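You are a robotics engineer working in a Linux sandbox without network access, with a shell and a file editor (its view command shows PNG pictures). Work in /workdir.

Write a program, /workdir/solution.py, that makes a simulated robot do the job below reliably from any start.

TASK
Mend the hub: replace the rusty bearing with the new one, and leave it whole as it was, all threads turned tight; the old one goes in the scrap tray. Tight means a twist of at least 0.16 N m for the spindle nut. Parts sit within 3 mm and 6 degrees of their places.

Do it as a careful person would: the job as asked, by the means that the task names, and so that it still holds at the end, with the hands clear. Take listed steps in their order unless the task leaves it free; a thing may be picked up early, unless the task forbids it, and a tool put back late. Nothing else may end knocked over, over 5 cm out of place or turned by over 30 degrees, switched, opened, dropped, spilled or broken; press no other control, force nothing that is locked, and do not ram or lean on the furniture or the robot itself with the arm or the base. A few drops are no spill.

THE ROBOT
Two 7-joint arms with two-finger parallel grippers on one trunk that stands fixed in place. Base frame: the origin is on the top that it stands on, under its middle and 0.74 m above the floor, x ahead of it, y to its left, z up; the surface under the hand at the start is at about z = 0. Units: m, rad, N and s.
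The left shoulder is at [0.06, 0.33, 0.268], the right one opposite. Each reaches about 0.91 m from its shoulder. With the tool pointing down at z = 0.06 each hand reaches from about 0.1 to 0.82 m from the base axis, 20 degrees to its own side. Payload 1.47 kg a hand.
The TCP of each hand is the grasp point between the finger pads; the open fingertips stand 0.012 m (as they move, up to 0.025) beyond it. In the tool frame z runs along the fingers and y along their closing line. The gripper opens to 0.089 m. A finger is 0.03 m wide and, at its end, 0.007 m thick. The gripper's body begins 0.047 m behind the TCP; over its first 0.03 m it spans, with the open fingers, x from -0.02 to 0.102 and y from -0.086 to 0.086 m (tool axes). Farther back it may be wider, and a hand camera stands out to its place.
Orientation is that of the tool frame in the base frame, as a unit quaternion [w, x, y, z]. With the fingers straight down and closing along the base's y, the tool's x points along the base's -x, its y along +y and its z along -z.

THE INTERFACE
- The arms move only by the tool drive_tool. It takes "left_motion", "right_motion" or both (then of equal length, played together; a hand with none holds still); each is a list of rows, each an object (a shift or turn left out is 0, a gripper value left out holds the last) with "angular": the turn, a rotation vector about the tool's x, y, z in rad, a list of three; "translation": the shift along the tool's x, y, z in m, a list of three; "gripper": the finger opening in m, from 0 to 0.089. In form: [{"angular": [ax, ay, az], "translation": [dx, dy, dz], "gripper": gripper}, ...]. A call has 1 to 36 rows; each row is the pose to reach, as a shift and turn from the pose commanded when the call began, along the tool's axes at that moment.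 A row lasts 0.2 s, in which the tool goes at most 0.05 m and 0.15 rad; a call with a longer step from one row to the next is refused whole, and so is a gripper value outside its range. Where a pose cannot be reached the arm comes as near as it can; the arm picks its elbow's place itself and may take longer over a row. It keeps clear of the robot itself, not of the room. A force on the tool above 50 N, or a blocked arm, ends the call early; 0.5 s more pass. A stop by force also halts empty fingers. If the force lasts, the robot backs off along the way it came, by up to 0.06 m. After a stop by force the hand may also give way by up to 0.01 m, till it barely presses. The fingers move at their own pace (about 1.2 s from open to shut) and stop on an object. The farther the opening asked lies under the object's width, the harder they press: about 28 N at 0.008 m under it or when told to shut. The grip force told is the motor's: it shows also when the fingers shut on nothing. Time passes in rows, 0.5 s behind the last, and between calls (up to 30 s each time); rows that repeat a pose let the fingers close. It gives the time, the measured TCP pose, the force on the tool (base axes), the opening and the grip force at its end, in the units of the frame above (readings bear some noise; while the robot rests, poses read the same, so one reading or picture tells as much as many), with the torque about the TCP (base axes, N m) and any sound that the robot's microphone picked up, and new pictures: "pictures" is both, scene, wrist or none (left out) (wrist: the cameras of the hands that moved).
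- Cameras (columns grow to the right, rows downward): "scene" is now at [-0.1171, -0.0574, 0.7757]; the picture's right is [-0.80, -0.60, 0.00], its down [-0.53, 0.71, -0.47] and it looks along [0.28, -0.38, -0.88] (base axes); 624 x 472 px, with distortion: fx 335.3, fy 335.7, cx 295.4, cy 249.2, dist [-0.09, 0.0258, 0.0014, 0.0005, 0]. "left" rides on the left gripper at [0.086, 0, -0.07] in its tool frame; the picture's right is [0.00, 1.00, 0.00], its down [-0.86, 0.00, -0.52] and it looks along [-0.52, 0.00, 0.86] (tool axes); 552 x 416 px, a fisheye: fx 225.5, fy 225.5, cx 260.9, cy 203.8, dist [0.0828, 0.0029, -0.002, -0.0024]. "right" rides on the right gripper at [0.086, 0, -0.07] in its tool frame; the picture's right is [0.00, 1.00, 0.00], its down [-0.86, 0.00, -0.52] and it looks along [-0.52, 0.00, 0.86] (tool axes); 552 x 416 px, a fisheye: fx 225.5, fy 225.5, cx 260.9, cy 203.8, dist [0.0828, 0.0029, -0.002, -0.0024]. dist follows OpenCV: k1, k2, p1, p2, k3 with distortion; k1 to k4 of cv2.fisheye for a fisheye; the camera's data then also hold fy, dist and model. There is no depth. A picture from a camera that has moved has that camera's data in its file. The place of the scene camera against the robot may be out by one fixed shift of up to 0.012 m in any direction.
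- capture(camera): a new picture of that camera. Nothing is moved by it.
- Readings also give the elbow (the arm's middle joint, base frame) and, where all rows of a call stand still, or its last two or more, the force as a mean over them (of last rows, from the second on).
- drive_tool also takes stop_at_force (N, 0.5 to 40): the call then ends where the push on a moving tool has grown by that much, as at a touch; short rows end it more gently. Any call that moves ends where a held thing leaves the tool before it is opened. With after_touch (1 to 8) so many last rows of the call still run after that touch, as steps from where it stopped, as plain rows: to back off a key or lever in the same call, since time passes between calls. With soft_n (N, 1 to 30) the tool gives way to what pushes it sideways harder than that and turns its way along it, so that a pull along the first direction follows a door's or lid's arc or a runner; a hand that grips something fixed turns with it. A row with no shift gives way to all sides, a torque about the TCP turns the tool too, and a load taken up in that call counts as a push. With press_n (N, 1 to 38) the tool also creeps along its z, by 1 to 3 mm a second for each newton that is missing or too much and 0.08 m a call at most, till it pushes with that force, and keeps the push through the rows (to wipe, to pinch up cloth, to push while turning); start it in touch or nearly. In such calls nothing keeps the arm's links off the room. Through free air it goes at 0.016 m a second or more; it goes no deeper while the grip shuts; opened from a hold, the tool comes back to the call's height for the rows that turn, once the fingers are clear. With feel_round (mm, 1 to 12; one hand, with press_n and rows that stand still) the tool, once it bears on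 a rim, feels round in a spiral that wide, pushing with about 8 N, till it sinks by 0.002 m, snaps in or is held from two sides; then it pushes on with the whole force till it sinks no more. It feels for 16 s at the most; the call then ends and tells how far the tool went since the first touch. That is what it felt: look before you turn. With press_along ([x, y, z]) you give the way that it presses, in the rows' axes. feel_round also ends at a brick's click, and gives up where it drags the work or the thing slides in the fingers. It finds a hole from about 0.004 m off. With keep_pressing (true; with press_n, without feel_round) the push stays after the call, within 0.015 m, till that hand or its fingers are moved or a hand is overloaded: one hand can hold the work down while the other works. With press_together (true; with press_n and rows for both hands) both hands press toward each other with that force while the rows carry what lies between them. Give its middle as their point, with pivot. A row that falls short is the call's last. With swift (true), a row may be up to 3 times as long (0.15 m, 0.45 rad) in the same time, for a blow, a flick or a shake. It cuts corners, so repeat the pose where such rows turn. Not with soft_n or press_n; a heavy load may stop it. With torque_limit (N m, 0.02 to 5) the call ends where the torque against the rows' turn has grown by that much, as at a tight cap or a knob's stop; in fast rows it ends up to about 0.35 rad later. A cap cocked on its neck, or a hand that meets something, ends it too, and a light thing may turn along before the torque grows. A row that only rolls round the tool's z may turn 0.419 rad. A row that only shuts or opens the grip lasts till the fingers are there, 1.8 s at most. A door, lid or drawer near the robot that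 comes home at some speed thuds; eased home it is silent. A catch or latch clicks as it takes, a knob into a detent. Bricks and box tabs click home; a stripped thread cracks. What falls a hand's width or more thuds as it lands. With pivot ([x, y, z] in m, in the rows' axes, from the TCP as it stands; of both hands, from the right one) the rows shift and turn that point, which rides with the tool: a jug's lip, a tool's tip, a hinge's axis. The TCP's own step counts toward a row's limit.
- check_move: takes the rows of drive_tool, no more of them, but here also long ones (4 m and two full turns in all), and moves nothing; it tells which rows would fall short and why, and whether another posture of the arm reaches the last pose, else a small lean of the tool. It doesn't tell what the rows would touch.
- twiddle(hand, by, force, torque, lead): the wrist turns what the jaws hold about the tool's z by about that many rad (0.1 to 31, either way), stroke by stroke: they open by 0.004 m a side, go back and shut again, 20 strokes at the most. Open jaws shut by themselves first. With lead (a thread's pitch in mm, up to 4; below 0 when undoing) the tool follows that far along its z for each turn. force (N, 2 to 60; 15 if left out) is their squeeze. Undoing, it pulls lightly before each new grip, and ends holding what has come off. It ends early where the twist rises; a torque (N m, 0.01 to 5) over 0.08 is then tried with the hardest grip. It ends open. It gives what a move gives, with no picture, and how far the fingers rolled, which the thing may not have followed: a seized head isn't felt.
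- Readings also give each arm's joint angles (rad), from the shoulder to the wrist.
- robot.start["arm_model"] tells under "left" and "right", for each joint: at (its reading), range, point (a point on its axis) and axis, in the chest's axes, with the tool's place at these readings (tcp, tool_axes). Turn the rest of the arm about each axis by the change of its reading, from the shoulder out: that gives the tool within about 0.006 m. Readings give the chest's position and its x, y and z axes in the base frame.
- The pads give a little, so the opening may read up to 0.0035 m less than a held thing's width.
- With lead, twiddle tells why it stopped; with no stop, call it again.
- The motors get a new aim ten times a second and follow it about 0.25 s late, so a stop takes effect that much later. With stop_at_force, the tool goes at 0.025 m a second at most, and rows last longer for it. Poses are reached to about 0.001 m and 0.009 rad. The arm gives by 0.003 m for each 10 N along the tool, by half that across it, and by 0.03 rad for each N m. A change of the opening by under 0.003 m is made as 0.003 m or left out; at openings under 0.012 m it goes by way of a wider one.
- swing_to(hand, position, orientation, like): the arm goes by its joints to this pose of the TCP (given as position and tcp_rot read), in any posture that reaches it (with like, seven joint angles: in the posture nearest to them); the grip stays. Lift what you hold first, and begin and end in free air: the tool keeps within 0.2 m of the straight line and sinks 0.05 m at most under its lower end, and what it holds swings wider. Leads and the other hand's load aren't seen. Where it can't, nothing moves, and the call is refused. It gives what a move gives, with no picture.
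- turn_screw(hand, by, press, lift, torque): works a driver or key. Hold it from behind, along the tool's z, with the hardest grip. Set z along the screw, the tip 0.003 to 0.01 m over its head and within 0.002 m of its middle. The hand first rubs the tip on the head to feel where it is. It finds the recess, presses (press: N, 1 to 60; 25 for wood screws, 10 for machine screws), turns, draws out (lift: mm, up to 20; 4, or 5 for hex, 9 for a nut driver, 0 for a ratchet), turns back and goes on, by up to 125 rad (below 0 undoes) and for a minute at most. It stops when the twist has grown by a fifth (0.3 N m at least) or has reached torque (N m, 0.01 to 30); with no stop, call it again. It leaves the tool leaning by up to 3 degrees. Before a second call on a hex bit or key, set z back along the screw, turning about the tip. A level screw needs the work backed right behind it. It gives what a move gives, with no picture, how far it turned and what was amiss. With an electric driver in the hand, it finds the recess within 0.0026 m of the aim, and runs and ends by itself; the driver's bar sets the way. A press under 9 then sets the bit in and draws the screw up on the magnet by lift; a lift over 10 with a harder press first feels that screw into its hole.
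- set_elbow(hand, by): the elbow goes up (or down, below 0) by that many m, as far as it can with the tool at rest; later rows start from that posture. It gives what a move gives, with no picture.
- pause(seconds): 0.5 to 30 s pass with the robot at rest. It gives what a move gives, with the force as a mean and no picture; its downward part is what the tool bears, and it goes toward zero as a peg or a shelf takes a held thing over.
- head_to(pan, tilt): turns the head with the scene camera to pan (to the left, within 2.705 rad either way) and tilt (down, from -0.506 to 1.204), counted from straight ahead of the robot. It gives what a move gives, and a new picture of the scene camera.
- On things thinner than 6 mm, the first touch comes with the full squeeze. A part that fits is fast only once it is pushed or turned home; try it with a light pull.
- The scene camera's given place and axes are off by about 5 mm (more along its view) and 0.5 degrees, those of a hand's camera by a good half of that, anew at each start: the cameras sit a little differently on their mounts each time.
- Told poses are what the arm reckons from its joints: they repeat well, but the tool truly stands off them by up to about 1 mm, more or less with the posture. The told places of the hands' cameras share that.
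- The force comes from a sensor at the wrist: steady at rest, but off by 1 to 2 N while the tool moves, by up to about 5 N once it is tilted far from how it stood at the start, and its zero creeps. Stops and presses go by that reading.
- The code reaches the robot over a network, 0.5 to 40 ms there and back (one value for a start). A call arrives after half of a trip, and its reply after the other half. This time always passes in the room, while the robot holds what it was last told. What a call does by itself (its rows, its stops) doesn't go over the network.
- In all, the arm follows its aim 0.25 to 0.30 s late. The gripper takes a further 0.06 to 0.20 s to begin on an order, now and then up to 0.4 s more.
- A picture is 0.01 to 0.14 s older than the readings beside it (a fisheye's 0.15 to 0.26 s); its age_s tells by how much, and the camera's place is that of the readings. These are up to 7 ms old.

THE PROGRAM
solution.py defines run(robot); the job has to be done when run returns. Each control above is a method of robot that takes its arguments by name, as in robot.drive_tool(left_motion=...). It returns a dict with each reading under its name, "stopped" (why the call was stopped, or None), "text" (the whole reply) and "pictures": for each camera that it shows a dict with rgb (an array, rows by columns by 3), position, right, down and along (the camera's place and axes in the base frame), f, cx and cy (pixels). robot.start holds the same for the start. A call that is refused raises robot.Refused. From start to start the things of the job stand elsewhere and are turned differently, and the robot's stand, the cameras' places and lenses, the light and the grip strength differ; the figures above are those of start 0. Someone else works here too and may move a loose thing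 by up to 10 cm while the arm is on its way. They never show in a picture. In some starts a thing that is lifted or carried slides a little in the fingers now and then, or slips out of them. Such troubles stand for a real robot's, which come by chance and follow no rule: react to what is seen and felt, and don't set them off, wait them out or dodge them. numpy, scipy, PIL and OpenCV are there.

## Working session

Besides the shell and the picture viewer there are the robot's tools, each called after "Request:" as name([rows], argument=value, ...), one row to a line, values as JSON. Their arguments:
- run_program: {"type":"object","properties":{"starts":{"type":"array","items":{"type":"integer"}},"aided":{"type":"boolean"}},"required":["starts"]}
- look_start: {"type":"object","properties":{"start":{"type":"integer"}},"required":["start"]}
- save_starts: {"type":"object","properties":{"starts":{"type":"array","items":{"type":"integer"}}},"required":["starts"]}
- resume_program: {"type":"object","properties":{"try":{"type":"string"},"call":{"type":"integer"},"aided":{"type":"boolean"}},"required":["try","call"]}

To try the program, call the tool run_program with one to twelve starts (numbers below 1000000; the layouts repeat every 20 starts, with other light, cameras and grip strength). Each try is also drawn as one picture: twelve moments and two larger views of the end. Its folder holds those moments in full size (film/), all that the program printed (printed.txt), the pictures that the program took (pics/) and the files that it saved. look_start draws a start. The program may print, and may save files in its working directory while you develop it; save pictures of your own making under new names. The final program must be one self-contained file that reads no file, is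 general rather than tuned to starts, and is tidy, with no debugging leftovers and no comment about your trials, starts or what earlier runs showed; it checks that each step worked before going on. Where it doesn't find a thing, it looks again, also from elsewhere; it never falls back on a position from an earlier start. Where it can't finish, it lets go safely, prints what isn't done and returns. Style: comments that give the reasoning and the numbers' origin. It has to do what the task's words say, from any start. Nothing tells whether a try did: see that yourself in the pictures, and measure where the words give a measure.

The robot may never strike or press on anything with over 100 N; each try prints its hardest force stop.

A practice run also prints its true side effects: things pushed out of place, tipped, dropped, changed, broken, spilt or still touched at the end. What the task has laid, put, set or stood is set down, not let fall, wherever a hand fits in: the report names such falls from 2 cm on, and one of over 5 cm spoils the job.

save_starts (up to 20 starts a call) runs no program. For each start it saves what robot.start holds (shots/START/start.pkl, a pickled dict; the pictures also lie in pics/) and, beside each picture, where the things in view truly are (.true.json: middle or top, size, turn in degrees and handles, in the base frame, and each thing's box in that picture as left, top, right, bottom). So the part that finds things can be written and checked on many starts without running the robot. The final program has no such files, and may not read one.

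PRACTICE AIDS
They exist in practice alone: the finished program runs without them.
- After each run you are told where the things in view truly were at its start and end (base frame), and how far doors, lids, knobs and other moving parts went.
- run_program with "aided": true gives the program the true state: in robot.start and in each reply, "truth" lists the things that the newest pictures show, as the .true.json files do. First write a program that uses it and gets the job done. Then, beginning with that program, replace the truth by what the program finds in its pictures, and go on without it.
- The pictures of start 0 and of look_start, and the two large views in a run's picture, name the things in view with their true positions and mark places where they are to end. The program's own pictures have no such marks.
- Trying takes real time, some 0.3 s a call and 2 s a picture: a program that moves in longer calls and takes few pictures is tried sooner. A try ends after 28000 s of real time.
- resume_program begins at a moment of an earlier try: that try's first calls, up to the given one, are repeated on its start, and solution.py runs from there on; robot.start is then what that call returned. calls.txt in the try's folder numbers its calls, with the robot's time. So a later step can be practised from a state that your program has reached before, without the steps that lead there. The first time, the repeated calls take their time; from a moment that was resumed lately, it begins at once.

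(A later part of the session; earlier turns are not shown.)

```bash
cd /workdir && cat dev/base.py dev/cam.py dev/truthworld.py dev/mont.py tab.py && python3 tab.py && cat shots/0/pics/000_scene.true.json | head -60
```

```text
import numpy as np, cv2, pickle, json
from scipy.spatial.transform import Rotation as Rot

def quat_R(q): return Rot.from_quat([q[1],q[2],q[3],q[0]]).as_matrix()
def R_quat(R):
    x,y,z,w=Rot.from_matrix(R).as_quat(); return [float(w),float(x),float(y),float(z)]
def Rz(a): return Rot.from_rotvec([0,0,a]).as_matrix()
DOWN=np.diag([-1.,1,-1])
def down(yaw,pitch=0.0): return Rz(yaw)@DOWN@Rot.from_rotvec([0,pitch,0]).as_matrix()
CAM=np.array([0.086,0,-0.07])

class Arm:
    def __init__(s,robot,hand):
        s.r=robot; s.h=hand; s.last=robot.start
        s.p=np.array(robot.start[hand+'_position']); s.R=quat_R(robot.start[hand+'_tcp_rot'])
    def rd(s,k): return np.array(s.last[s.h+'_'+k])
    def sync(s,rep):
        s.last=rep; s.p=s.rd('position'); s.R=quat_R(s.rd('tcp_rot'))
    def show(s,tag=''):
        print(tag,'t',s.last['clock'],'p',s.rd('position'),'F',s.rd('force'),'T',s.rd('torque'),'w',s.rd('grip_width'),s.rd('finger_force'),'stop',(s.last['stopped'] or '')[:90])
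    def rows(s,p,R,step=0.045,ang=0.14,n=None):
        d=s.R.T@(np.array(p)-s.p); a=Rot.from_matrix(s.R.T@R).as_rotvec()
        n=n or max(1,int(np.ceil(max(np.linalg.norm(d)/step,np.linalg.norm(a)/ang))))
        return [dict(translation=(d*k/n).tolist(),angular=(a*k/n).tolist()) for k in range(1,n+1)]
    def move(s,p,R=None,grip=None,step=0.045,hold=0,**kw):
        R=s.R if R is None else R
        while True:
            rows=s.rows(p,R,step)
            part=rows[:36-hold]
            final=len(part)==len(rows)
            if final: part=part+[dict(part[-1]) for _ in range(hold)]
            if grip is not None:
                for r in part: r['gripper']=grip
            rep=s.r.drive_tool(**{s.h+'_motion':part},**kw)
            s.last=rep
            if rep['stopped']:
                s.sync(rep); return rep
            s.p=s.p+s.R@np.array(part[-1]['translation']); s.R=s.R@Rot.from_rotvec(part[-1]['angular']).as_matrix()
            if 'out of reach' in rep['text'] or np.linalg.norm(s.p-s.rd('position'))>0.012 : extra(rep); raise RuntimeError('short')
            if final: return rep
    def grip(s,w):
        s.last=s.r.drive_tool(**{s.h+'_motion':[dict(gripper=w)]}); return s.last
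    def swing(s,p,R,like=None):
        kw={} if like is None else dict(like=list(like))
        rep=s.r.swing_to(hand=s.h,position=[float(v) for v in p],orientation=R_quat(R),**kw); s.sync(rep); return rep
    def pic(s):
        return s.r.capture(camera=s.h)['pictures'][s.h]

def truth(rep,only=''):
    for t in rep.get('truth') or []:
        if 'centre' in t and 'leaflet' not in t['name'] and only in t['name']: print('   TRUE',t['name'],t['centre'],t['size'],t['yaw'],t['tilt'],t['foot_top_z'],{k:v for k,v in t.items() if k not in('name','centre','size','yaw','tilt','foot_top_z','box')})
def extra(rep):
    known=('clock','left_','right_','chest','head')
    t=[l for l in rep['text'].split('\n') if not l.startswith(known) and 'joints allow' not in l and 'stops so far' not in l and not l.startswith('stopped in')]
    if t: print('   TEXT',t)
def tip(w): return 0.0124+np.sqrt(0.055**2-(0.035465-(0.089-w)/2)**2)-0.042039
import numpy as np, cv2, json, glob, pickle
def project(pic,P):
    d=np.asarray(P,float)-pic['position']
    x,y,z=d@np.array(pic['right']),d@np.array(pic['down']),d@np.array(pic['along'])
    k=pic['dist']
    if pic['model']=='fisheye':
        r=np.hypot(x,y)+1e-12; t=np.arctan2(r,z); s=t*(1+k[0]*t**2+k[1]*t**4+k[2]*t**6+k[3]*t**8)/r
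        u,v=x*s,y*s; ok=t<1.12
    else:
        zz=np.maximum(z,1e-6); a,b=x/zz,y/zz; r2=a*a+b*b; g=1+k[0]*r2+k[1]*r2**2+k[4]*r2**3
        u=a*g+2*k[2]*a*b+k[3]*(r2+2*a*a); v=b*g+k[2]*(r2+2*b*b)+2*k[3]*a*b; ok=(z>0)&(r2<2.0)
    u=u*pic['f']+pic['cx']; v=v*pic['fy']+pic['cy']
    return u,v,ok
def load(fn):
    p=json.load(open(fn[:-4]+'.json')); p={k:(np.array(v) if isinstance(v,list) else v) for k,v in p.items()}
    p['rgb']=cv2.imread(fn)[:,:,::-1].copy(); return p
def ortho(pic,x0,x1,y0,y1,res,z=0):
    xs=np.arange(x1,x0,-res); ys=np.arange(y1,y0,-res)
    X,Y=np.meshgrid(xs,ys,indexing='ij'); u,v,ok=project(pic,np.dstack([X,Y,X*0+z]))
    u=np.where(ok,u,-9).astype('f4')
    return cv2.remap(pic['rgb'],u,v.astype('f4'),cv2.INTER_LINEAR)
def things(i):
    th={}
    for f in glob.glob(f'/workdir/shots/{i}/pics/*.true.json'):
        for t in json.load(open(f))['things']:
            if 'centre' in t: th[t['name']]=t
    return th
import json,glob,pickle
def true_things(i):
    th={}
    for f in glob.glob(f'/workdir/shots/{i}/pics/*.true.json'):
        for t in json.load(open(f))['things']:
            if 'centre' in t: th[t['name']]=t
    return th
import sys,cv2,numpy as np
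# usage: mont.py out cols scale [crop x0,y0,x1,y1] files...
out,cols,sc=sys.argv[1],int(sys.argv[2]),float(sys.argv[3]); fs=sys.argv[4:]
crop=None
if ',' in fs[0]: crop=[int(v) for v in fs[0].split(',')]; fs=fs[1:]
ims=[]
for f in fs:
    m=cv2.imread(f)
    if crop: m=m[crop[1]:crop[3],crop[0]:crop[2]]
    m=cv2.resize(m,None,fx=sc,fy=sc,interpolation=cv2.INTER_CUBIC if sc>1 else cv2.INTER_AREA)
    p=f.split('/'); cv2.putText(m,(p[-3] if len(p)>2 else '')+' '+p[-1][:-4],(3,14),0,0.45,(0,255,255),1)
    ims.append(m)
h=max(m.shape[0] for m in ims); w=max(m.shape[1] for m in ims)
ims=[np.pad(m,((0,h-m.shape[0]),(0,w-m.shape[1]),(0,0))) for m in ims]
while len(ims)%cols: ims.append(ims[0]*0)
cv2.imwrite(out,np.vstack([np.hstack(ims[i:i+cols]) for i in range(0,len(ims),cols)]))
import pickle, json, glob
import numpy as np
for i in range(20):
    s=pickle.load(open(f'shots/{i}/start.pkl','rb'))
    th={}
    for f in glob.glob(f'shots/{i}/pics/*.true.json'):
        for t in json.load(open(f))['things']:
            if 'centre' in t: th[t['name']]=t
    print(i,'L',s['left_position'],s['left_tcp_rot'],'R',s['right_position'],s['right_tcp_rot'],s['head pan, tilt'],s['chest position'])
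    for n,t in sorted(th.items()): print('    ',n,t['centre'],t['size'],t['yaw'],t['tilt'],t['foot_top_z'])
0 L [0.4627, -0.0158, 0.3157] [0.0, 0.0, 1.0, 0.0] R [0.3812, -0.5001, 0.3706] [0.0, -0.001, 1.0, -0.001] [-0.929, 1.08] [-0.0001, -0.0, 0.268]
     alloy hub body [0.222, -0.155, 0.053] [0.128, 0.128, 0.066] -90.0 0 [0.02, 0.086]
     grease cap [0.222, -0.155, 0.102] [0.056, 0.056, 0.056] -90.0 0 [0.074, 0.13]
     new bearing [0.094, -0.178, 0.01] [0.053, 0.053, 0.02] -148.0 0 [0.0, 0.02]
     scrap tray [0.258, -0.426, 0.015] [0.13, 0.13, 0.03] -82.0 0 [0.0, 0.03]
     trailer hub leaflet [0.538, -0.085, 0.133] [0.42, 0.193, 0.265] -88.0 0 [0.0, 0.265]
1 L [0.1871, 0.7103, 0.3806] [0.0, 0.002, 1.0, 0.0] R [0.4612, 0.0308, 0.3126] [-0.002, 0.001, 1.0, -0.001] [0.213, 1.199] [0.0, -0.0, 0.2681]
     alloy hub body [0.122, 0.195, 0.053] [0.128, 0.128, 0.066] -90.0 0 [0.02, 0.086]
     grease cap [0.122, 0.195, 0.102] [0.056, 0.056, 0.056] -90.0 0 [0.074, 0.13]
     new bearing [0.232, 0.187, 0.01] [0.053, 0.053, 0.02] -1.0 0 [0.0, 0.02]
     scrap tray [0.221, -0.112, 0.015] [0.13, 0.13, 0.03] -56.0 0 [0.0, 0.03]
     trailer hub leaflet [0.463, 0.246, 0.133] [0.42, 0.193, 0.265] -78.0 0 [0.0, 0.265]
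2 L [0.3163, -0.051, 0.402] [0.0, 0.0, 1.0, 0.0] R [0.3326, -0.4176, 0.3527] [0.001, -0.001, 1.0, 0.0] [-0.545, 1.072] [0.0001, -0.0001, 0.268]
     alloy hub body [0.222, -0.155, 0.053] [0.128, 0.128, 0.066] -90.0 0 [0.02, 0.086]
     grease cap [0.222, -0.155, 0.102] [0.056, 0.056, 0.056] -90.0 0 [0.074, 0.13]
     new bearing [0.204, -0.287, 0.01] [0.053, 0.053, 0.02] 15.0 0 [0.0, 0.02]
     scrap tray [0.288, -0.447, 0.015] [0.13, 0.13, 0.03] -69.0 0 [0.0, 0.03]
     trailer hub leaflet [0.528, -0.085, 0.133] [0.42, 0.193, 0.265] -83.0 0 [0.0, 0.265]
3 L [0.4552, -0.0826, 0.3046] [0.0, 0.0, 1.0, -0.001] R [0.412, -0.4859, 0.3287] [-0.001, 0.0, 1.0, 0.0] [-0.934, 0.988] [-0.0001, -0.0, 0.268]
     alloy hub body [0.196, -0.165, 0.053] [0.128, 0.128, 0.066] -45.0 0 [0.02, 0.086]
     grease cap [0.196, -0.165, 0.102] [0.056, 0.056, 0.056] -45.0 0 [0.074, 0.13]
     new bearing [0.325, -0.21, 0.01] [0.053, 0.053, 0.02] 98.0 0 [0.0, 0.02]
     scrap tray [0.332, -0.435, 0.015] [0.13, 0.13, 0.03] -77.0 0 [0.0, 0.03]
     trailer hub leaflet [0.473, -0.015, 0.133] [0.42, 0.193, 0.265] -39.0 0 [0.0, 0.265]
4 L [0.3605, 0.5297, 0.3228] [0.001, 0.0, 1.0, -0.001] R [0.3897, 0.0384, 0.3108] [0.0, 0.0, 1.0, 0.0] [-0.082, 1.239] [0.0, -0.0, 0.2678]
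     alloy hub body [0.172, 0.195, 0.053] [0.128, 0.128, 0.066] -90.0 0 [0.02, 0.086]
     grease cap [0.172, 0.195, 0.102] [0.056, 0.056, 0.056] -90.0 0 [0.074, 0.13]
     new bearing [0.133, 0.016, 0.01] [0.053, 0.053, 0.02] -144.0 0 [0.0, 0.02]
     scrap tray [0.137, -0.122, 0.015] [0.13, 0.13, 0.03] -103.0 0 [0.0, 0.03]
     trailer hub leaflet [0.48, 0.238, 0.133] [0.42, 0.193, 0.265] -73.0 0 [0.0, 0.265]
5 L [0.3766, 0.2691, 0.3916] [-0.001, 0.0, 1.0, 0.0] R [0.3842, -0.0792, 0.3103] [-0.001, 0.001, 1.0, 0.0] [0.152, 1.204] [-0.0001, -0.0001, 0.268]
     alloy hub body [0.172, 0.095, 0.053] [0.128, 0.128, 0.066] -90.0 0 [0.02, 0.086]
     grease cap [0.172, 0.095, 0.102] [0.056, 0.056, 0.056] -90.0 0 [0.074, 0.13]
     new bearing [0.154, -0.032, 0.01] [0.053, 0.053, 0.02] -159.0 0 [0.0, 0.02]
     scrap tray [0.285, -0.183, 0.015] [0.13, 0.13, 0.03] -100.0 0 [0.0, 0.03]
     trailer hub leaflet [0.485, 0.153, 0.133] [0.42, 0.193, 0.265] -78.0 0 [0.0, 0.265]
6 L [0.3859, -0.0656, 0.3323] [0.0, 0.0, 1.0, 0.0] R [0.3612, -0.3762, 0.4017] [0.002, 0.003, 1.0, 0.001] [-0.407, 1.073] [0.0001, 0.0002, 0.2681]
     alloy hub body [0.196, -0.165, 0.053] [0.128, 0.128, 0.066] -45.0 0 [0.02, 0.086]
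     grease cap [0.196, -0.165, 0.102] [0.056, 0.056, 0.056] -45.0 0 [0.074, 0.13]
     new bearing [0.222, -0.303, 0.01] [0.053, 0.053, 0.02] 20.0 0 [0.0, 0.02]
     scrap tray [0.351, -0.442, 0.015] [0.13, 0.13, 0.03] -74.0 0 [0.0, 0.03]
     trailer hub leaflet [0.414, -0.031, 0.133] [0.42, 0.193, 0.265] -28.0 0 [0.0, 0.265]
7 L [0.3888, 0.2505, 0.3307] [0.0, 0.0, 1.0, 0.0] R [0.3825, -0.0837, 0.3598] [0.0, 0.0, 1.0, 0.0] [0.326, 1.031] [0.0001, 0.0, 0.268]
     alloy hub body [0.545, 0.078, 0.053] [0.128, 0.128, 0.066] 180.0 0 [0.02, 0.086]
     grease cap [0.545, 0.078, 0.102] [0.056, 0.056, 0.056] 180.0 0 [0.074, 0.13]
     new bearing [0.537, 0.219, 0.01] [0.053, 0.053, 0.02] 134.0 0 [0.0, 0.02]
     scrap tray [0.265, 0.137, 0.015] [0.13, 0.13, 0.03] -146.0 0 [0.0, 0.03]
     trailer hub leaflet [0.669, -0.194, 0.133] [0.42, 0.193, 0.265] -160.0 0 [0.0, 0.265]
8 L [0.3167, -0.0494, 0.3931] [0.001, 0.0, 1.0, 0.0] R [0.3718, -0.5222, 0.3094] [0.0, 0.002, 1.0, 0.0] [-0.632, 0.941] [-0.0, -0.0, 0.2679]
     alloy hub body [0.196, -0.165, 0.053] [0.128, 0.128, 0.066] -45.0 0 [0.02, 0.086]
     grease cap [0.196, -0.165, 0.102] [0.056, 0.056, 0.056] -45.0 0 [0.074, 0.13]
     new bearing [0.352, -0.263, 0.01] [0.053, 0.053, 0.02] -163.0 0 [0.0, 0.02]
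     scrap tray [0.275, -0.37, 0.015] [0.13, 0.13, 0.03] -31.0 0 [0.0, 0.03]
     trailer hub leaflet [0.355, 0.039, 0.133] [0.42, 0.193, 0.265] -37.0 0 [0.0, 0.265]
9 L [0.4629, -0.0017, 0.3549] [0.0, 0.0, 1.0, 0.0] R [0.3178, -0.3778, 0.3912] [0.0, 0.001, 1.0, 0.0] [-0.78, 1.054] [-0.0, 0.0001, 0.268]
     alloy hub body [0.267, -0.236, 0.053] [0.128, 0.128, 0.066] -45.0 0 [0.02, 0.086]
     grease cap [0.267, -0.236, 0.102] [0.056, 0.056, 0.056] -45.0 0 [0.074, 0.13]
     new bearing [0.222, -0.376, 0.01] [0.053, 0.053, 0.02] -161.0 0 [0.0, 0.02]
     scrap tray [0.451, -0.431, 0.015] [0.13, 0.13, 0.03] -28.0 0 [0.0, 0.03]
     trailer hub leaflet [0.532, -0.125, 0.133] [0.42, 0.193, 0.265] -34.0 0 [0.0, 0.265]
10 L [0.3199, -0.0253, 0.3974] [0.0, 0.0, 1.0, 0.0] R [0.4046, -0.4965, 0.2986] [0.0, 0.002, 1.0, 0.001] [-0.405, 1.101] [-0.0001, -0.0, 0.2681]
     alloy hub body [0.196, -0.165, 0.053] [0.128, 0.128, 0.066] -45.0 0 [0.02, 0.086]
     grease cap [0.196, -0.165, 0.102] [0.056, 0.056, 0.056] -45.0 0 [0.074, 0.13]
     new bearing [0.35, -0.258, 0.01] [0.053, 0.053, 0.02] 46.0 0 [0.0, 0.02]
     scrap tray [0.275, -0.419, 0.015] [0.13, 0.13, 0.03] -13.0 0 [0.0, 0.03]
     trailer hub leaflet [0.461, -0.072, 0.133] [0.42, 0.193, 0.265] -44.0 0 [0.0, 0.265]
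11 L [0.3666, 0.5436, 0.3183] [0.0, 0.0, 1.0, 0.0] R [0.4622, 0.0219, 0.3411] [0.0, -0.001, 1.0, -0.001] [0.244, 1.178] [-0.0, -0.0, 0.2679]
     alloy hub body [0.222, 0.245, 0.053] [0.128, 0.128, 0.066] -90.0 0 [0.02, 0.086]
     grease cap [0.222, 0.245, 0.102] [0.056, 0.056, 0.056] -90.0 0 [0.074, 0.13]
     new bearing [0.218, 0.117, 0.01] [0.053, 0.053, 0.02] 59.0 0 [0.0, 0.02]
     trailer hub leaflet [0.57, 0.35, 0.133] [0.42, 0.193, 0.265] -75.0 0 [0.0, 0.265]
12 L [0.3182, -0.0365, 0.3854] [0.0, 0.0, 1.0, 0.0] R [0.3301, -0.4409, 0.3996] [0.0, 0.0, 1.0, 0.0] [-0.539, 0.969] [-0.0002, 0.0, 0.2681]
     alloy hub body [0.267, -0.236, 0.053] [0.128, 0.128, 0.066] -45.0 0 [0.02, 0.086]
     grease cap [0.267, -0.236, 0.102] [0.056, 0.056, 0.056] -45.0 0 [0.074, 0.13]
     new bearing [0.354, -0.334, 0.01] [0.053, 0.053, 0.02] -57.0 0 [0.0, 0.02]
     scrap tray [0.482, -0.439, 0.015] [0.13, 0.13, 0.03] -29.0 0 [0.0, 0.03]
     trailer hub leaflet [0.378, 0.02, 0.133] [0.42, 0.193, 0.265] -47.0 0 [0.0, 0.265]
13 L [0.3621, 0.4527, 0.3129] [-0.001, 0.0, 1.0, 0.0] R [0.4625, -0.0166, 0.3658] [0.0, 0.0, 1.0, 0.0] [-0.18, 1.239] [-0.0001, 0.0003, 0.268]
     alloy hub body [0.122, 0.145, 0.053] [0.128, 0.128, 0.066] -90.0 0 [0.02, 0.086]
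     grease cap [0.122, 0.145, 0.102] [0.056, 0.056, 0.056] -90.0 0 [0.074, 0.13]
     new bearing [0.094, -0.036, 0.01] [0.053, 0.053, 0.02] 174.0 0 [0.0, 0.02]
     trailer hub leaflet [0.484, 0.224, 0.133] [0.42, 0.193, 0.265] -79.0 0 [0.0, 0.265]
14 L [0.4622, -0.0306, 0.2953] [0.0, 0.0, 1.0, -0.001] R [0.3974, -0.4794, 0.3768] [0.0, 0.0, 1.0, 0.0] [-0.384, 1.061] [0.0001, 0.0, 0.268]
     alloy hub body [0.196, -0.165, 0.053] [0.128, 0.128, 0.066] -45.0 0 [0.02, 0.086]
     grease cap [0.196, -0.165, 0.102] [0.056, 0.056, 0.056] -45.0 0 [0.074, 0.13]
     new bearing [0.287, -0.293, 0.01] [0.053, 0.053, 0.02] -87.0 0 [0.0, 0.02]
     scrap tray [0.422, -0.374, 0.015] [0.13, 0.13, 0.03] -24.0 0 [0.0, 0.03]
     trailer hub leaflet [0.419, -0.021, 0.133] [0.42, 0.193, 0.265] -37.0 0 [0.0, 0.265]
15 L [0.3173, -0.0447, 0.3856] [0.0, -0.001, 1.0, -0.001] R [0.3742, -0.4357, 0.309] [0.001, 0.0, 1.0, 0.0] [-0.546, 0.979] [-0.0, 0.0002, 0.268]
     alloy hub body [0.267, -0.236, 0.053] [0.128, 0.128, 0.066] -45.0 0 [0.02, 0.086]
     grease cap [0.267, -0.236, 0.102] [0.056, 0.056, 0.056] -45.0 0 [0.074, 0.13]
     new bearing [0.227, -0.396, 0.01] [0.053, 0.053, 0.02] -118.0 0 [0.0, 0.02]
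     scrap tray [0.457, -0.44, 0.015] [0.13, 0.13, 0.03] -37.0 0 [0.0, 0.03]
     trailer hub leaflet [0.45, -0.047, 0.133] [0.42, 0.193, 0.265] -60.0 0 [0.0, 0.265]
16 L [0.3191, -0.0337, 0.3858] [0.001, -0.001, 1.0, 0.0] R [0.3657, -0.4275, 0.3987] [0.0, -0.001, 1.0, 0.0] [-0.682, 1.025] [0.0001, 0.0001, 0.268]
     alloy hub body [0.196, -0.236, 0.053] [0.128, 0.128, 0.066] -45.0 0 [0.02, 0.086]
     grease cap [0.196, -0.236, 0.102] [0.056, 0.056, 0.056] -45.0 0 [0.074, 0.13]
     new bearing [0.337, -0.253, 0.01] [0.053, 0.053, 0.02] 40.0 0 [0.0, 0.02]
     scrap tray [0.368, -0.474, 0.015] [0.13, 0.13, 0.03] -34.0 0 [0.0, 0.03]
     trailer hub leaflet [0.374, 0.032, 0.133] [0.42, 0.193, 0.265] -28.0 0 [0.0, 0.265]
17 L [0.3212, 0.2246, 0.3811] [0.0, 0.0, 1.0, 0.0] R [0.3743, -0.1152, 0.3694] [0.0, 0.0, 1.0, 0.0] [-0.194, 1.063] [0.0, 0.0001, 0.2679]
     alloy hub body [0.172, 0.095, 0.053] [0.128, 0.128, 0.066] -90.0 0 [0.02, 0.086]
     grease cap [0.172, 0.095, 0.102] [0.056, 0.056, 0.056] -90.0 0 [0.074, 0.13]
     new bearing [0.13, -0.024, 0.01] [0.053, 0.053, 0.02] 119.0 0 [0.0, 0.02]
     scrap tray [0.199, -0.19, 0.015] [0.13, 0.13, 0.03] -54.0 0 [0.0, 0.03]
     trailer hub leaflet [0.514, 0.081, 0.133] [0.42, 0.193, 0.265] -83.0 0 [0.0, 0.265]
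18 L [0.319, -0.0299, 0.3779] [0.0, 0.0, 1.0, 0.0] R [0.3631, -0.5499, 0.4023] [0.001, 0.0, 1.0, -0.001] [-0.653, 0.984] [-0.0001, -0.0, 0.268]
     alloy hub body [0.267, -0.236, 0.053] [0.128, 0.128, 0.066] -45.0 0 [0.02, 0.086]
     grease cap [0.267, -0.236, 0.102] [0.056, 0.056, 0.056] -45.0 0 [0.074, 0.13]
     new bearing [0.389, -0.359, 0.01] [0.053, 0.053, 0.02] -69.0 0 [0.0, 0.02]
     scrap tray [0.421, -0.517, 0.015] [0.13, 0.13, 0.03] -59.0 0 [0.0, 0.03]
     trailer hub leaflet [0.342, -0.026, 0.133] [0.42, 0.193, 0.265] -51.0 0 [0.0, 0.265]
19 L [0.3918, -0.0021, 0.3865] [0.0, 0.0, 1.0, 0.0] R [0.3623, -0.5287, 0.3417] [0.0, 0.001, 1.0, 0.0] [-0.339, 1.042] [-0.0002, 0.0001, 0.2679]
     alloy hub body [0.196, -0.165, 0.053] [0.128, 0.128, 0.066] -45.0 0 [0.02, 0.086]
     grease cap [0.196, -0.165, 0.102] [0.056, 0.056, 0.056] -45.0 0 [0.074, 0.13]
     new bearing [0.32, -0.2, 0.01] [0.053, 0.053, 0.02] -31.0 0 [0.0, 0.02]
     scrap tray [0.485, -0.315, 0.015] [0.13, 0.13, 0.03] -19.0 0 [0.0, 0.03]
     trailer hub leaflet [0.357, 0.034, 0.133] [0.42, 0.193, 0.265] -46.0 0 [0.0, 0.265]
{"time_s": 0.0, "things": [{"name": "new bearing", "centre": [0.094, -0.178, 0.01], "size": [0.053, 0.053, 0.02], "yaw": -148.0, "tilt": 0, "foot_top_z": [0.0, 0.02], "box": [240, 308, 263, 330]}, {"name": "alloy hub body", "centre": [0.222, -0.155, 0.053], "size": [0.128, 0.128, 0.066], "yaw": -90.0, "tilt": 0, "foot_top_z": [0.02, 0.086], "box": [174, 265, 229, 318]}, {"name": "grease cap", "centre": [0.222, -0.155, 0.102], "size": [0.056, 0.056, 0.056], "yaw": -90.0, "tilt": 0, "foot_top_z": [0.074, 0.13], "box": [179, 265, 210, 297]}, {"name": "scrap tray", "top": [0.258, -0.426, 0.004], "size": [0.116, 0.116], "yaw": -82.0}, {"name": "trailer hub leaflet", "centre":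 [0.538, -0.085, 0.133], "size": [0.42, 0.193, 0.265], "yaw": -88.0, "tilt": 0, "foot_top_z": [0.0, 0.265], "box": [-38, 113, 183, 335]}, {"name": "scrap tray", "centre": [0.258, -0.426, 0.015], "size": [0.13, 0.13, 0.03], "yaw": -82.0, "tilt": 0, "foot_top_z": [0.0, 0.03]}]}
```

View /workdir/pics/top.png

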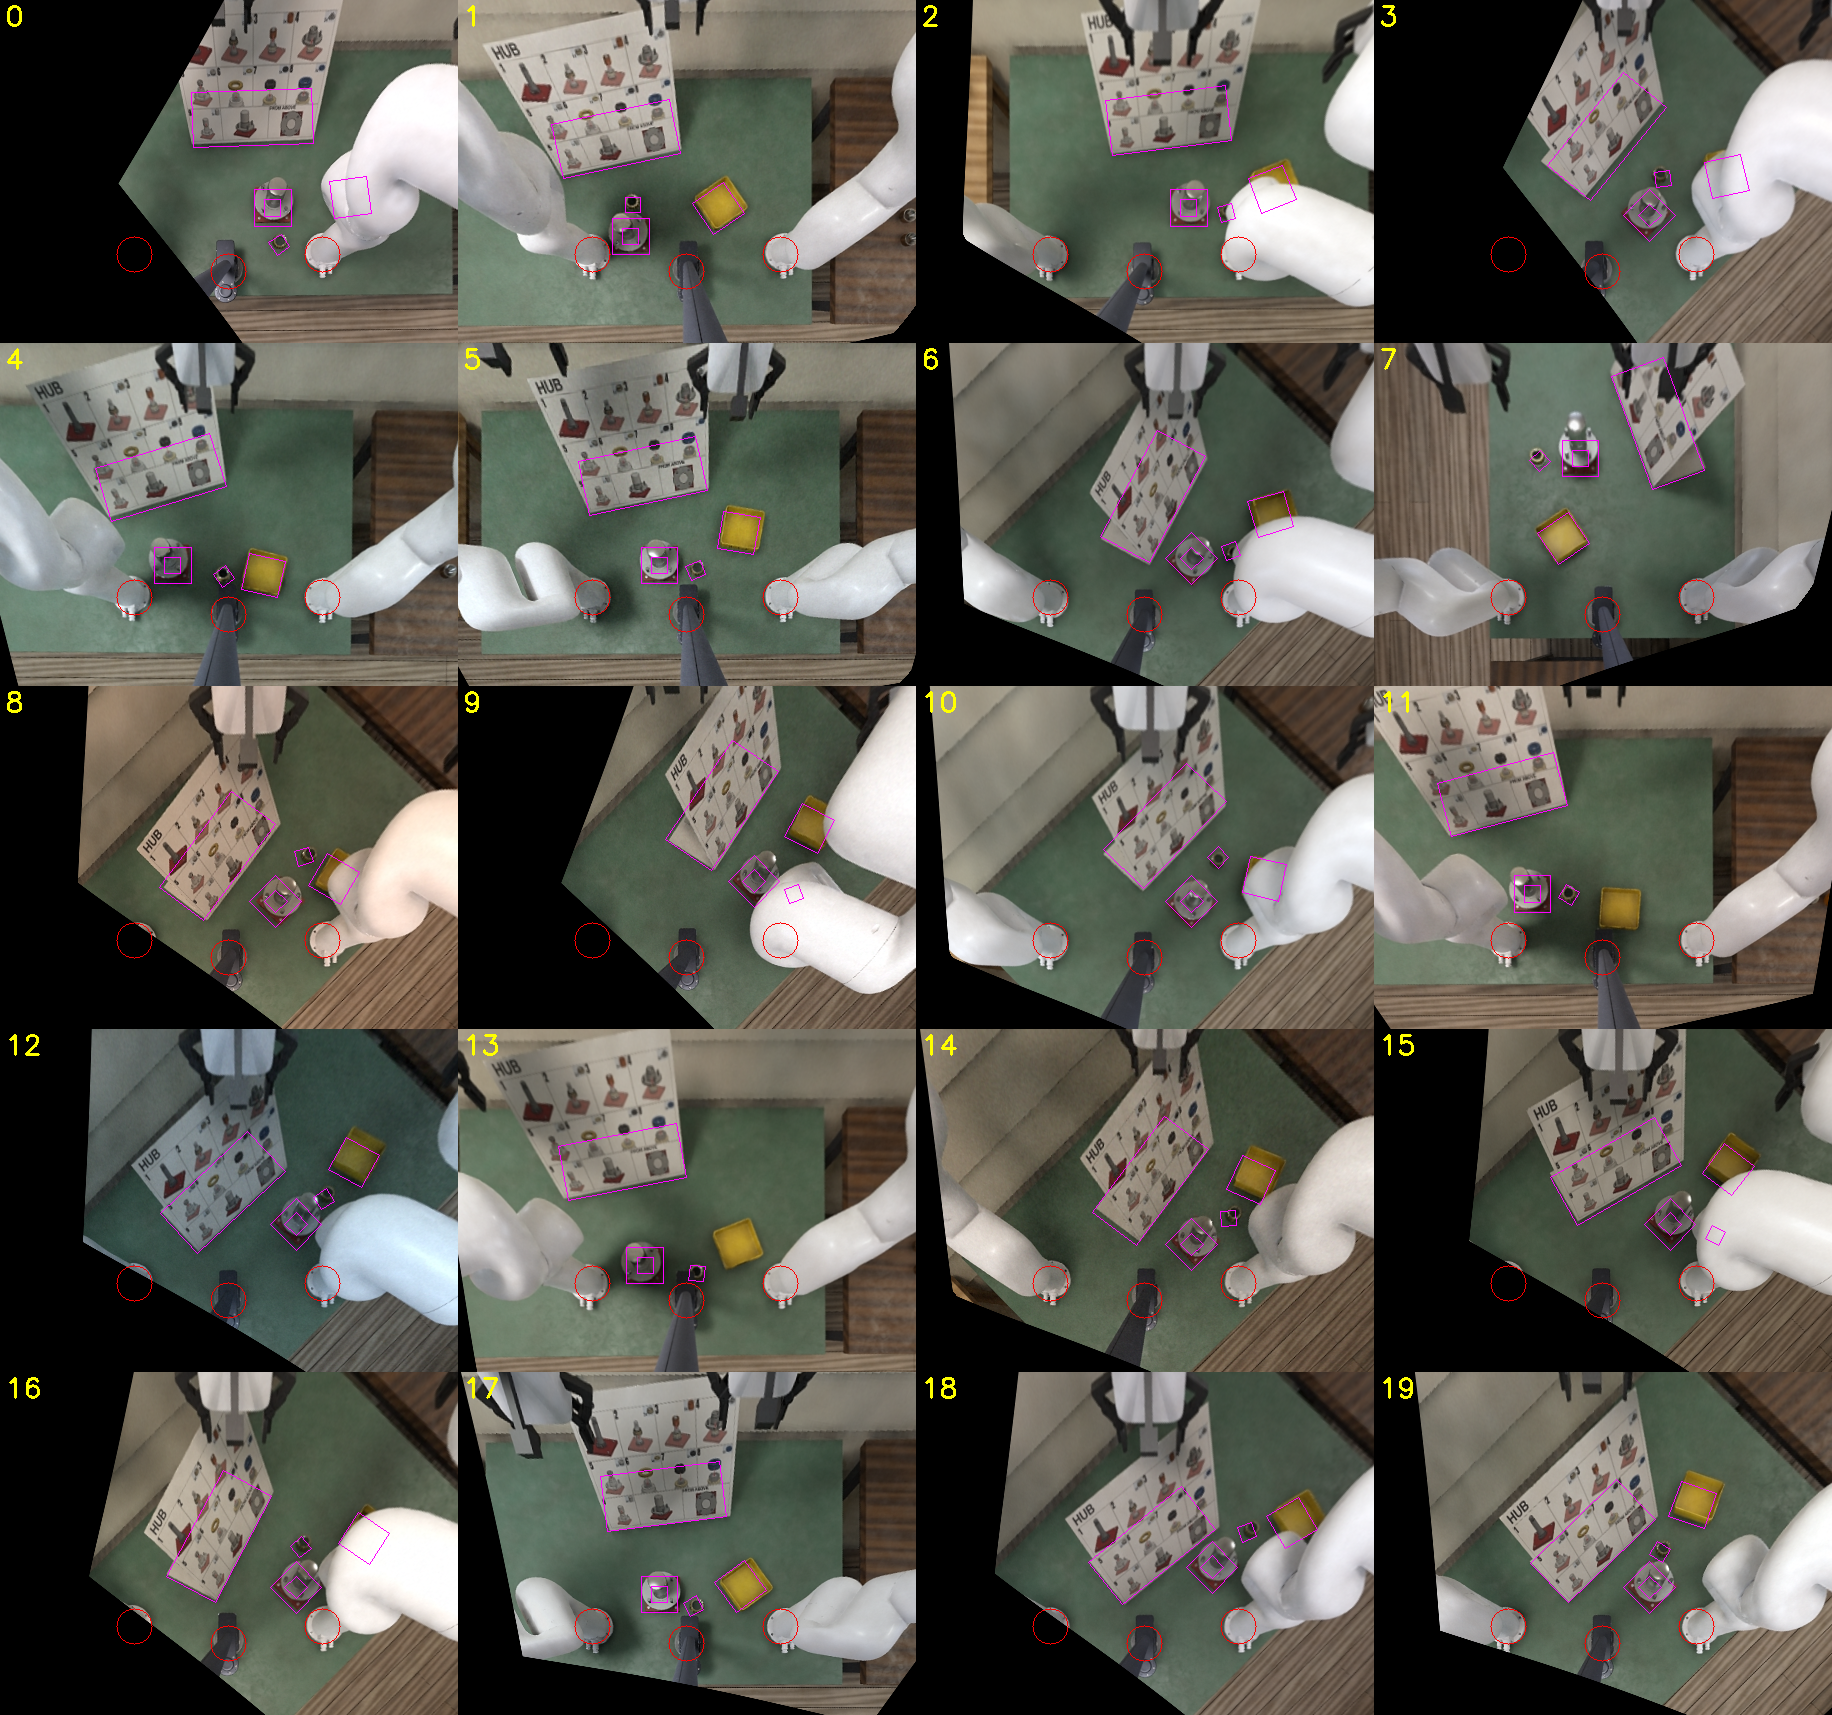

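View /workdir/start0/pics/000_scene.png

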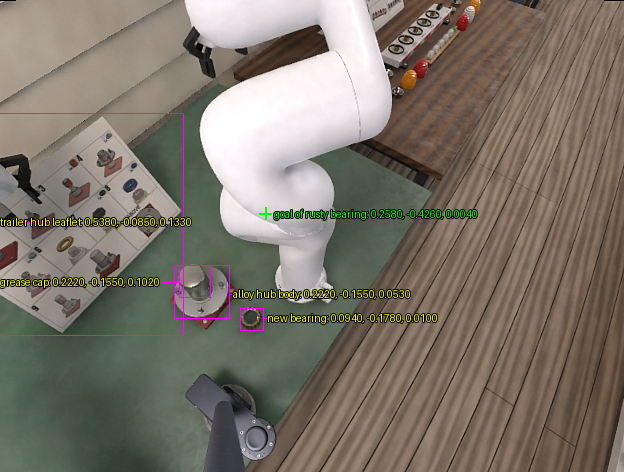

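```bash
cd /workdir && for f in e10 e11 e12 e13 e14 e15 e16; do echo "#### $f"; cat dev/$f.py; done
```

```text
#### e10
def run(robot):
    L=Arm(robot,'left'); Rr=Arm(robot,'right')
    print('arm_model' in robot.start, L.rd('joint angles'), L.p)
    H=np.array([0.222,-0.155,0])
    L.move(L.p*[1,1,0]+[0,0,0.30])
    Rr.swing([0.27774,-0.75777,0.3119],down(-1.1),[-2.5,0,1.4,1.8,0,1.34,0]); print(Rr.rd('joint angles'))
    L.swing([0.3,0,0.33],down(1.9),[0.463,-0.264,0.424,2.082,0.112,1.306,-0.396]); print(L.rd('joint angles'))
    R=down(1.9)
    def pick(P,zt,w,name,op=0.014,Rr=R):
        P=np.array(list(P)+[0]); z=zt+tip(w)
        L.move(L.p*[1,1,0]+[0,0,0.22]); L.move(P+[0,0,0.22],Rr,grip=w+op); L.move(P+[0,0,z+0.06]); L.pic(); L.move(P+[0,0,z+0.01]); L.move(P+[0,0,z],hold=1,stop_at_force=4)
        L.grip(w-0.02); L.show('pick '+name); z=L.rd('position')[2]
        L.move(P+[0,0,0.22]); L.move(H+[0,0,0.22],R); return z
    def fit(z,seat,name,op,press=15,start=0.116):
        L.move(H+[0,0,z+start]); truth(robot.capture(camera='left'),name)
        L.move(H+[0,0,z+seat-0.004],step=0.004,stop_at_force=3); L.show('down %.4f'%(L.rd('position')[2]-z)); extra(L.last)
        for k in range(14):
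            L.move(L.p+[0,0,-0.002],hold=1); L.show('  %.4f'%(L.rd('position')[2]-z)); extra(L.last)
            if L.rd('force')[2]>press or L.last['stopped']: break
        L.move(L.rd('position')*[0,0,1]+H)
        if op: L.grip(op); L.move(H+[0,0,0.16]); truth(robot.capture(camera='left'),name)
    z=pick((0.349,-0.2),0.014,0.037,'spacer'); fit(z,0.044,'spacer',0.055,8)
    z=pick((0.3,0.2695),0.040,0.056,'hub'); fit(z,0.020,'hub',0.07,8)
    z=pick((0.3,0.1295),0.0135,0.042,'outer'); fit(z,0.074,'outer',0.06,24)
    z=pick((0.21,0.02),0.001,0.046,'washer'); fit(z,0.096,'washer',0.06,4)
    z=pick((0.2795,-0.0095),0.003,0.032,'nut',0.02,down(np.radians(122)+np.pi/6)); fit(z,0.101,'nut',0,4)
#### e11
def run(robot):
    L=Arm(robot,'left')
    H=np.array([0.222,-0.155,0]); R=down(1.9); L.R=R
    def press(n,rows=10,**kw):
        rep=robot.drive_tool(left_motion=[{}]*rows,press_n=n,**kw); L.sync(rep); L.show('press %d'%n); extra(rep); L.R=R; L.p[:2]=H[:2]
    L.show()
    press(25); press(25); truth(robot.capture(camera='left'),'outer')
    press(35); truth(robot.capture(camera='left'),'outer')
    L.grip(0.06); L.show(); L.move(H+[0,0,0.16]); truth(robot.capture(camera='left'),'outer')
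    def pick(P,zt,w,name,op=0.014,Rr=R):
        P=np.array(list(P)+[0]); z=zt+tip(w)
        L.move(L.p*[1,1,0]+[0,0,0.22]); L.move(P+[0,0,0.22],Rr,grip=w+op); L.move(P+[0,0,z+0.06]); L.pic(); L.move(P+[0,0,z+0.01]); L.move(P+[0,0,z],hold=1,stop_at_force=4)
        L.grip(w-0.02); L.show('pick '+name); z=L.rd('position')[2]
        L.move(P+[0,0,0.22]); L.move(H+[0,0,0.22],R); return z
    def fit(z,seat,name,op,start=0.116):
        L.move(H+[0,0,z+start]); truth(robot.capture(camera='left'),name)
        L.move(H+[0,0,z+seat-0.004],step=0.002,stop_at_force=3); L.show('down %.4f'%(L.rd('position')[2]-z)); extra(L.last)
        L.move(L.rd('position')*[0,0,1]+H)
        if op: L.grip(op); L.move(H+[0,0,0.16]); truth(robot.capture(camera='left'),name)
    z=pick((0.21,0.02),0.001,0.046,'washer'); fit(z,0.096,'washer',0.06)
    z=pick((0.2795,-0.0095),0.003,0.032,'nut',0.02,down(np.radians(122)+np.pi/6)); fit(z,0.101,'nut',0)
    truth(robot.capture(camera='left'),'nut')
#### e12
def run(robot):
    L=Arm(robot,'left')
    H=np.array([0.222,-0.155,0]); R=down(1.9); z=0.0368
    L.move(H+[0,0,z+0.116],R,hold=2); L.show('free'); F0=L.rd('force')
    L.move(H+[0,0,z+0.098],R,hold=2,step=0.004); L.show('free')
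    for k in range(40):
        F=L.rd('force')-F0
        d=np.clip(F*0.0002,-0.001,0.001); d[2]=-0.0015
        rows=L.rows(L.p+d,L.R); rep=robot.drive_tool(left_motion=rows*2); L.last=rep; L.p=L.p+d
        L.show('%.4f %s'%(L.rd('position')[2]-z,np.round((L.p-H)*1000,1))); extra(rep)
        if L.rd('force')[2]>25: break
    truth(robot.capture(camera='left'),'outer')
    L.grip(0.06); L.show(); truth(robot.capture(camera='left'),'outer')
#### e13
def run(robot):
    L=Arm(robot,'left'); K=Kin(robot.start['arm_model']['left'])
    H=np.array([0.222,-0.155,0]); R=down(1.9)
    # first row: from the commanded pose of the press
    L.p=H+[-0.0021,0.0051,0.0943]; L.R=R
    L.move(H+[0,0,0.16]); L.show()
    def pick(P,zt,w,name,op=0.014,Rr=R):
        P=np.array(list(P)+[0]); z=zt+tip(w)
        L.move(L.p*[1,1,0]+[0,0,0.22]); L.move(P+[0,0,0.22],Rr,grip=w+op); L.move(P+[0,0,z+0.06]); L.pic(); L.move(P+[0,0,z+0.01]); L.move(P+[0,0,z],hold=1,stop_at_force=4)
        L.grip(w-0.02); L.show('pick '+name); z=L.rd('position')[2]
        L.move(P+[0,0,0.22]); L.move(H+[0,0,0.22],R); return z
    def fit(z,seat,name,op,start=0.116):
        L.move(H+[0,0,z+start]); truth(robot.capture(camera='left'),name)
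        L.move(H+[0,0,z+seat-0.004],step=0.002,stop_at_force=3); L.show('down %.4f'%(L.rd('position')[2]-z)); extra(L.last)
        L.R=quat_R(L.rd('tcp_rot'))
        L.move(L.rd('position')*[0,0,1]+H,R)
        if op: L.grip(op); L.move(H+[0,0,0.16]); truth(robot.capture(camera='left'),name)
    z=pick((0.21,0.02),0.001,0.046,'washer'); fit(z,0.096,'washer',0.06)
    z=pick((0.2795,-0.0095),0.003,0.032,'nut',0.02,down(np.radians(122)+np.pi/6)); fit(z,0.101,'nut',0)
    truth(robot.capture(camera='left'),'nut')
    # strokes
    L.move(L.p+[0,0,-0.001],hold=1); L.show('lean')
    yaw=1.9
    for s in range(14):
        for k in range(4):
            yaw-=np.pi/6
            rows=L.rows(L.p+[0,0,-0.00175/12],down(yaw),ang=0.1)
            rep=robot.drive_tool(left_motion=rows,torque_limit=0.15); L.last=rep
            if rep['stopped']: L.sync(rep); break
            L.p=L.p+[0,0,-0.00175/12]; L.R=down(yaw)
        L.show('stroke %d %.4f'%(s,L.rd('position')[2]-z)); extra(rep)
        if rep['stopped']: break
        L.grip(0.044); yaw=1.9; L.move(L.p,down(yaw)); L.grip(0.02); truth(robot.capture(camera='left'),'nut') if s%3==0 else None
    print(rep['stopped'])
    truth(robot.capture(camera='left'),'nut')
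#### e14
KP=np.array([1875,1875,1250,1250,1250,1000,1000.])
def run(robot):
    L=Arm(robot,'left'); K=Kin(robot.start['arm_model']['left'])
    H=np.array([0.222,-0.155,0]); R=down(1.9)
    def yawof(R): return np.arctan2(-R[1,0],-R[0,0])
    yaw=yawof(L.R); print('yaw',yaw)
    for k in range(30):
        yaw-=0.02
        L.move(L.p,down(yaw),hold=1); L.show('%.3f %.3f'%(yaw,yawof(quat_R(L.rd('tcp_rot'))))); extra(L.last)
        if L.rd('torque')[2]>0.32: break
    truth(robot.capture(camera='left'),'spindle nut')
    L.grip(0.06); L.show(); L.move(H+[0,0,0.16]); truth(robot.capture(camera='left'),'spindle nut')
    def pick(P,zt,w,name,op=0.014,Rr=R):
        P=np.array(list(P)+[0]); z=zt+tip(w)
        L.move(L.p*[1,1,0]+[0,0,0.22]); L.move(P+[0,0,0.22],Rr,grip=w+op); L.move(P+[0,0,z+0.06]); L.pic(); L.move(P+[0,0,z+0.01]); L.move(P+[0,0,z],hold=1,stop_at_force=4)
        L.grip(w-0.02); L.show('pick '+name); z=L.rd('position')[2]
        L.move(P+[0,0,0.22]); L.move(H+[0,0,0.22],R); return z
    def push(z,name,fmax,start,first):
        L.move(H+[0,0,z+start]); truth(robot.capture(camera='left'),name)
        L.move(H+[0,0,z+first],hold=2,step=0.004); L.show('free'); F0=L.rd('force')
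        J=K.jac(L.rd('joint angles'))[2]; C=(J/KP)@J.T; c=C[:,2].copy(); c[2]+=0.0003; print('c',c*1000)
        for k in range(40):
            f=max(0,(L.rd('force')-F0)[2]); last=L.rd('position')[2]
            f+=4
            p=H+[0,0,last]-c[:3]*f; Rc=Rot.from_rotvec(-c[3:]*f).as_matrix()@R
            rows=L.rows(p,Rc); rep=robot.drive_tool(left_motion=rows+rows[-1:]); L.last=rep; L.p=p; L.R=Rc
            L.show('%.4f'%(L.rd('position')[2]-z)); extra(rep)
            if L.rd('force')[2]>fmax or rep['stopped']: break
        truth(robot.capture(camera='left'),name)
        p=H+[0,0,L.rd('position')[2]]; rep=robot.drive_tool(left_motion=L.rows(p,R)); L.last=rep; L.p=p; L.R=R; L.show('relax')
    z=pick((0.281,0.06),0.002,0.043,'retainer'); push(z,'retainer',20,0.125,0.118); L.grip(0.06); L.move(H+[0,0,0.16]); truth(robot.capture(camera='left'),'retainer')
    z=pick((0.199,0.1),0.018,0.056,'cap'); push(z,'cap',30,0.125,0.09); L.grip(0.075); L.move(H+[0,0,0.2]); truth(robot.capture(camera='left'),'cap')
#### e15
KP=np.array([1500,1500,1000,1000,1000,800,800.])
def run(robot):
    L=Arm(robot,'left'); K=Kin(robot.start['arm_model']['left'])
    H=np.array([0.222,-0.155,0]); R=down(1.9); L.R=R; L.p=H+[0,0,0.026+0.118]
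    def push(z,name,fmax,sgn=1,n=16,df=3):
        F0=L.rd('force')
        J=K.jac(L.rd('joint angles'))[2]; C=(J/KP)@J.T; c=C[:,2].copy(); c[2]+=0.0003; print('c',c*1000)
        zc=L.p[2]
        for k in range(n):
            f=(L.rd('force')-F0)[2]
            f=f+sgn*df if abs(f)>1.5 else 0
            zc-=sgn*df*c[2]
            p=H-c[:3]*f; p[2]=zc; Rc=Rot.from_rotvec(-c[3:]*f).as_matrix()@R
            rows=L.rows(p,Rc); rep=robot.drive_tool(left_motion=rows+rows[-1:]); L.last=rep; L.p=p; L.R=Rc
            L.show('%.4f'%(L.rd('position')[2]-z)); extra(rep)
            if abs(L.rd('force')[2])>fmax or rep['stopped'] or 'pop' in rep['text']: break
        truth(robot.capture(camera='left'),name)
        p=H+[0,0,L.rd('position')[2]]; rep=robot.drive_tool(left_motion=L.rows(p,R)); L.last=rep; L.p=p; L.R=R; L.show('relax')
    L.move(H+[0,0,0.026+0.107],hold=1)
    push(0.026,'retainer',30)
    L.grip(0.06); L.move(H+[0,0,0.105+tip(0.043)],hold=1); L.grip(0.02); L.show('regrip')
    push(0.105+tip(0.043)-0.104,'retainer',30,-1,10)
#### e16
KP=np.array([1500,1500,1000,1000,1000,800,800.])
class Wrap:
    def __init__(s,r): s.r=r; s.start=r.start; s.Refused=r.Refused
    def __getattr__(s,n):
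        def f(**kw):
            rep=getattr(s.r,n)(**kw)
            for l in rep['text'].split('\n'):
                if 'heard' in l: print('      SOUND',l,rep.get('clock'))
            return rep
        return f
def run(robot):
    robot=Wrap(robot)
    L=Arm(robot,'left'); K=Kin(robot.start['arm_model']['left'])
    H=np.array([0.222,-0.155,0]); R=down(1.9); L.R=R; L.p=H+[0,0,0.026+0.118]
    def push(z,name,fmax,sgn=1,n=16,df=3):
        F0=L.rd('force')
        J=K.jac(L.rd('joint angles'))[2]; C=(J/KP)@J.T; c=C[:,2].copy(); c[2]+=0.0003
        zc=L.p[2]
        for k in range(n):
            f=(L.rd('force')-F0)[2]
            f=f+sgn*df if abs(f)>1.5 else 0
            zc-=sgn*df*c[2]
            p=H-c[:3]*f; p[2]=zc; Rc=Rot.from_rotvec(-c[3:]*f).as_matrix()@R
            rows=L.rows(p,Rc); rep=robot.drive_tool(left_motion=rows+rows[-1:]); L.last=rep; L.p=p; L.R=Rc
            L.show('%.4f'%(L.rd('position')[2]-z))
            if abs(L.rd('force')[2])>fmax or rep['stopped'] or 'pop' in rep['text'] or 'snap' in rep['text']: break
        p=H+[0,0,L.rd('position')[2]]; rep=robot.drive_tool(left_motion=L.rows(p,R)); L.last=rep; L.p=p; L.R=R; L.show('relax')
    # set it down, then press with the finger ends
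    L.move(H+[0,0,0.026+0.1055],hold=1); L.grip(0.06); L.move(H+[0,0,0.155]); truth(robot.capture(camera='left'),'retainer')
    L.grip(0.03); L.move(H+[0,0,0.120+tip(0.03)],hold=1); L.show('over')
    push(tip(0.03)+0.013,'retainer',36)
    L.move(H+[0,0,0.155]); truth(robot.capture(camera='left'),'retainer')
    L.grip(0.06); L.move(H+[0,0,0.105+tip(0.043)],hold=1); L.grip(0.02); L.show('regrip')
    push(0.105+tip(0.043)-0.104,'retainer',30,-1,8)
```

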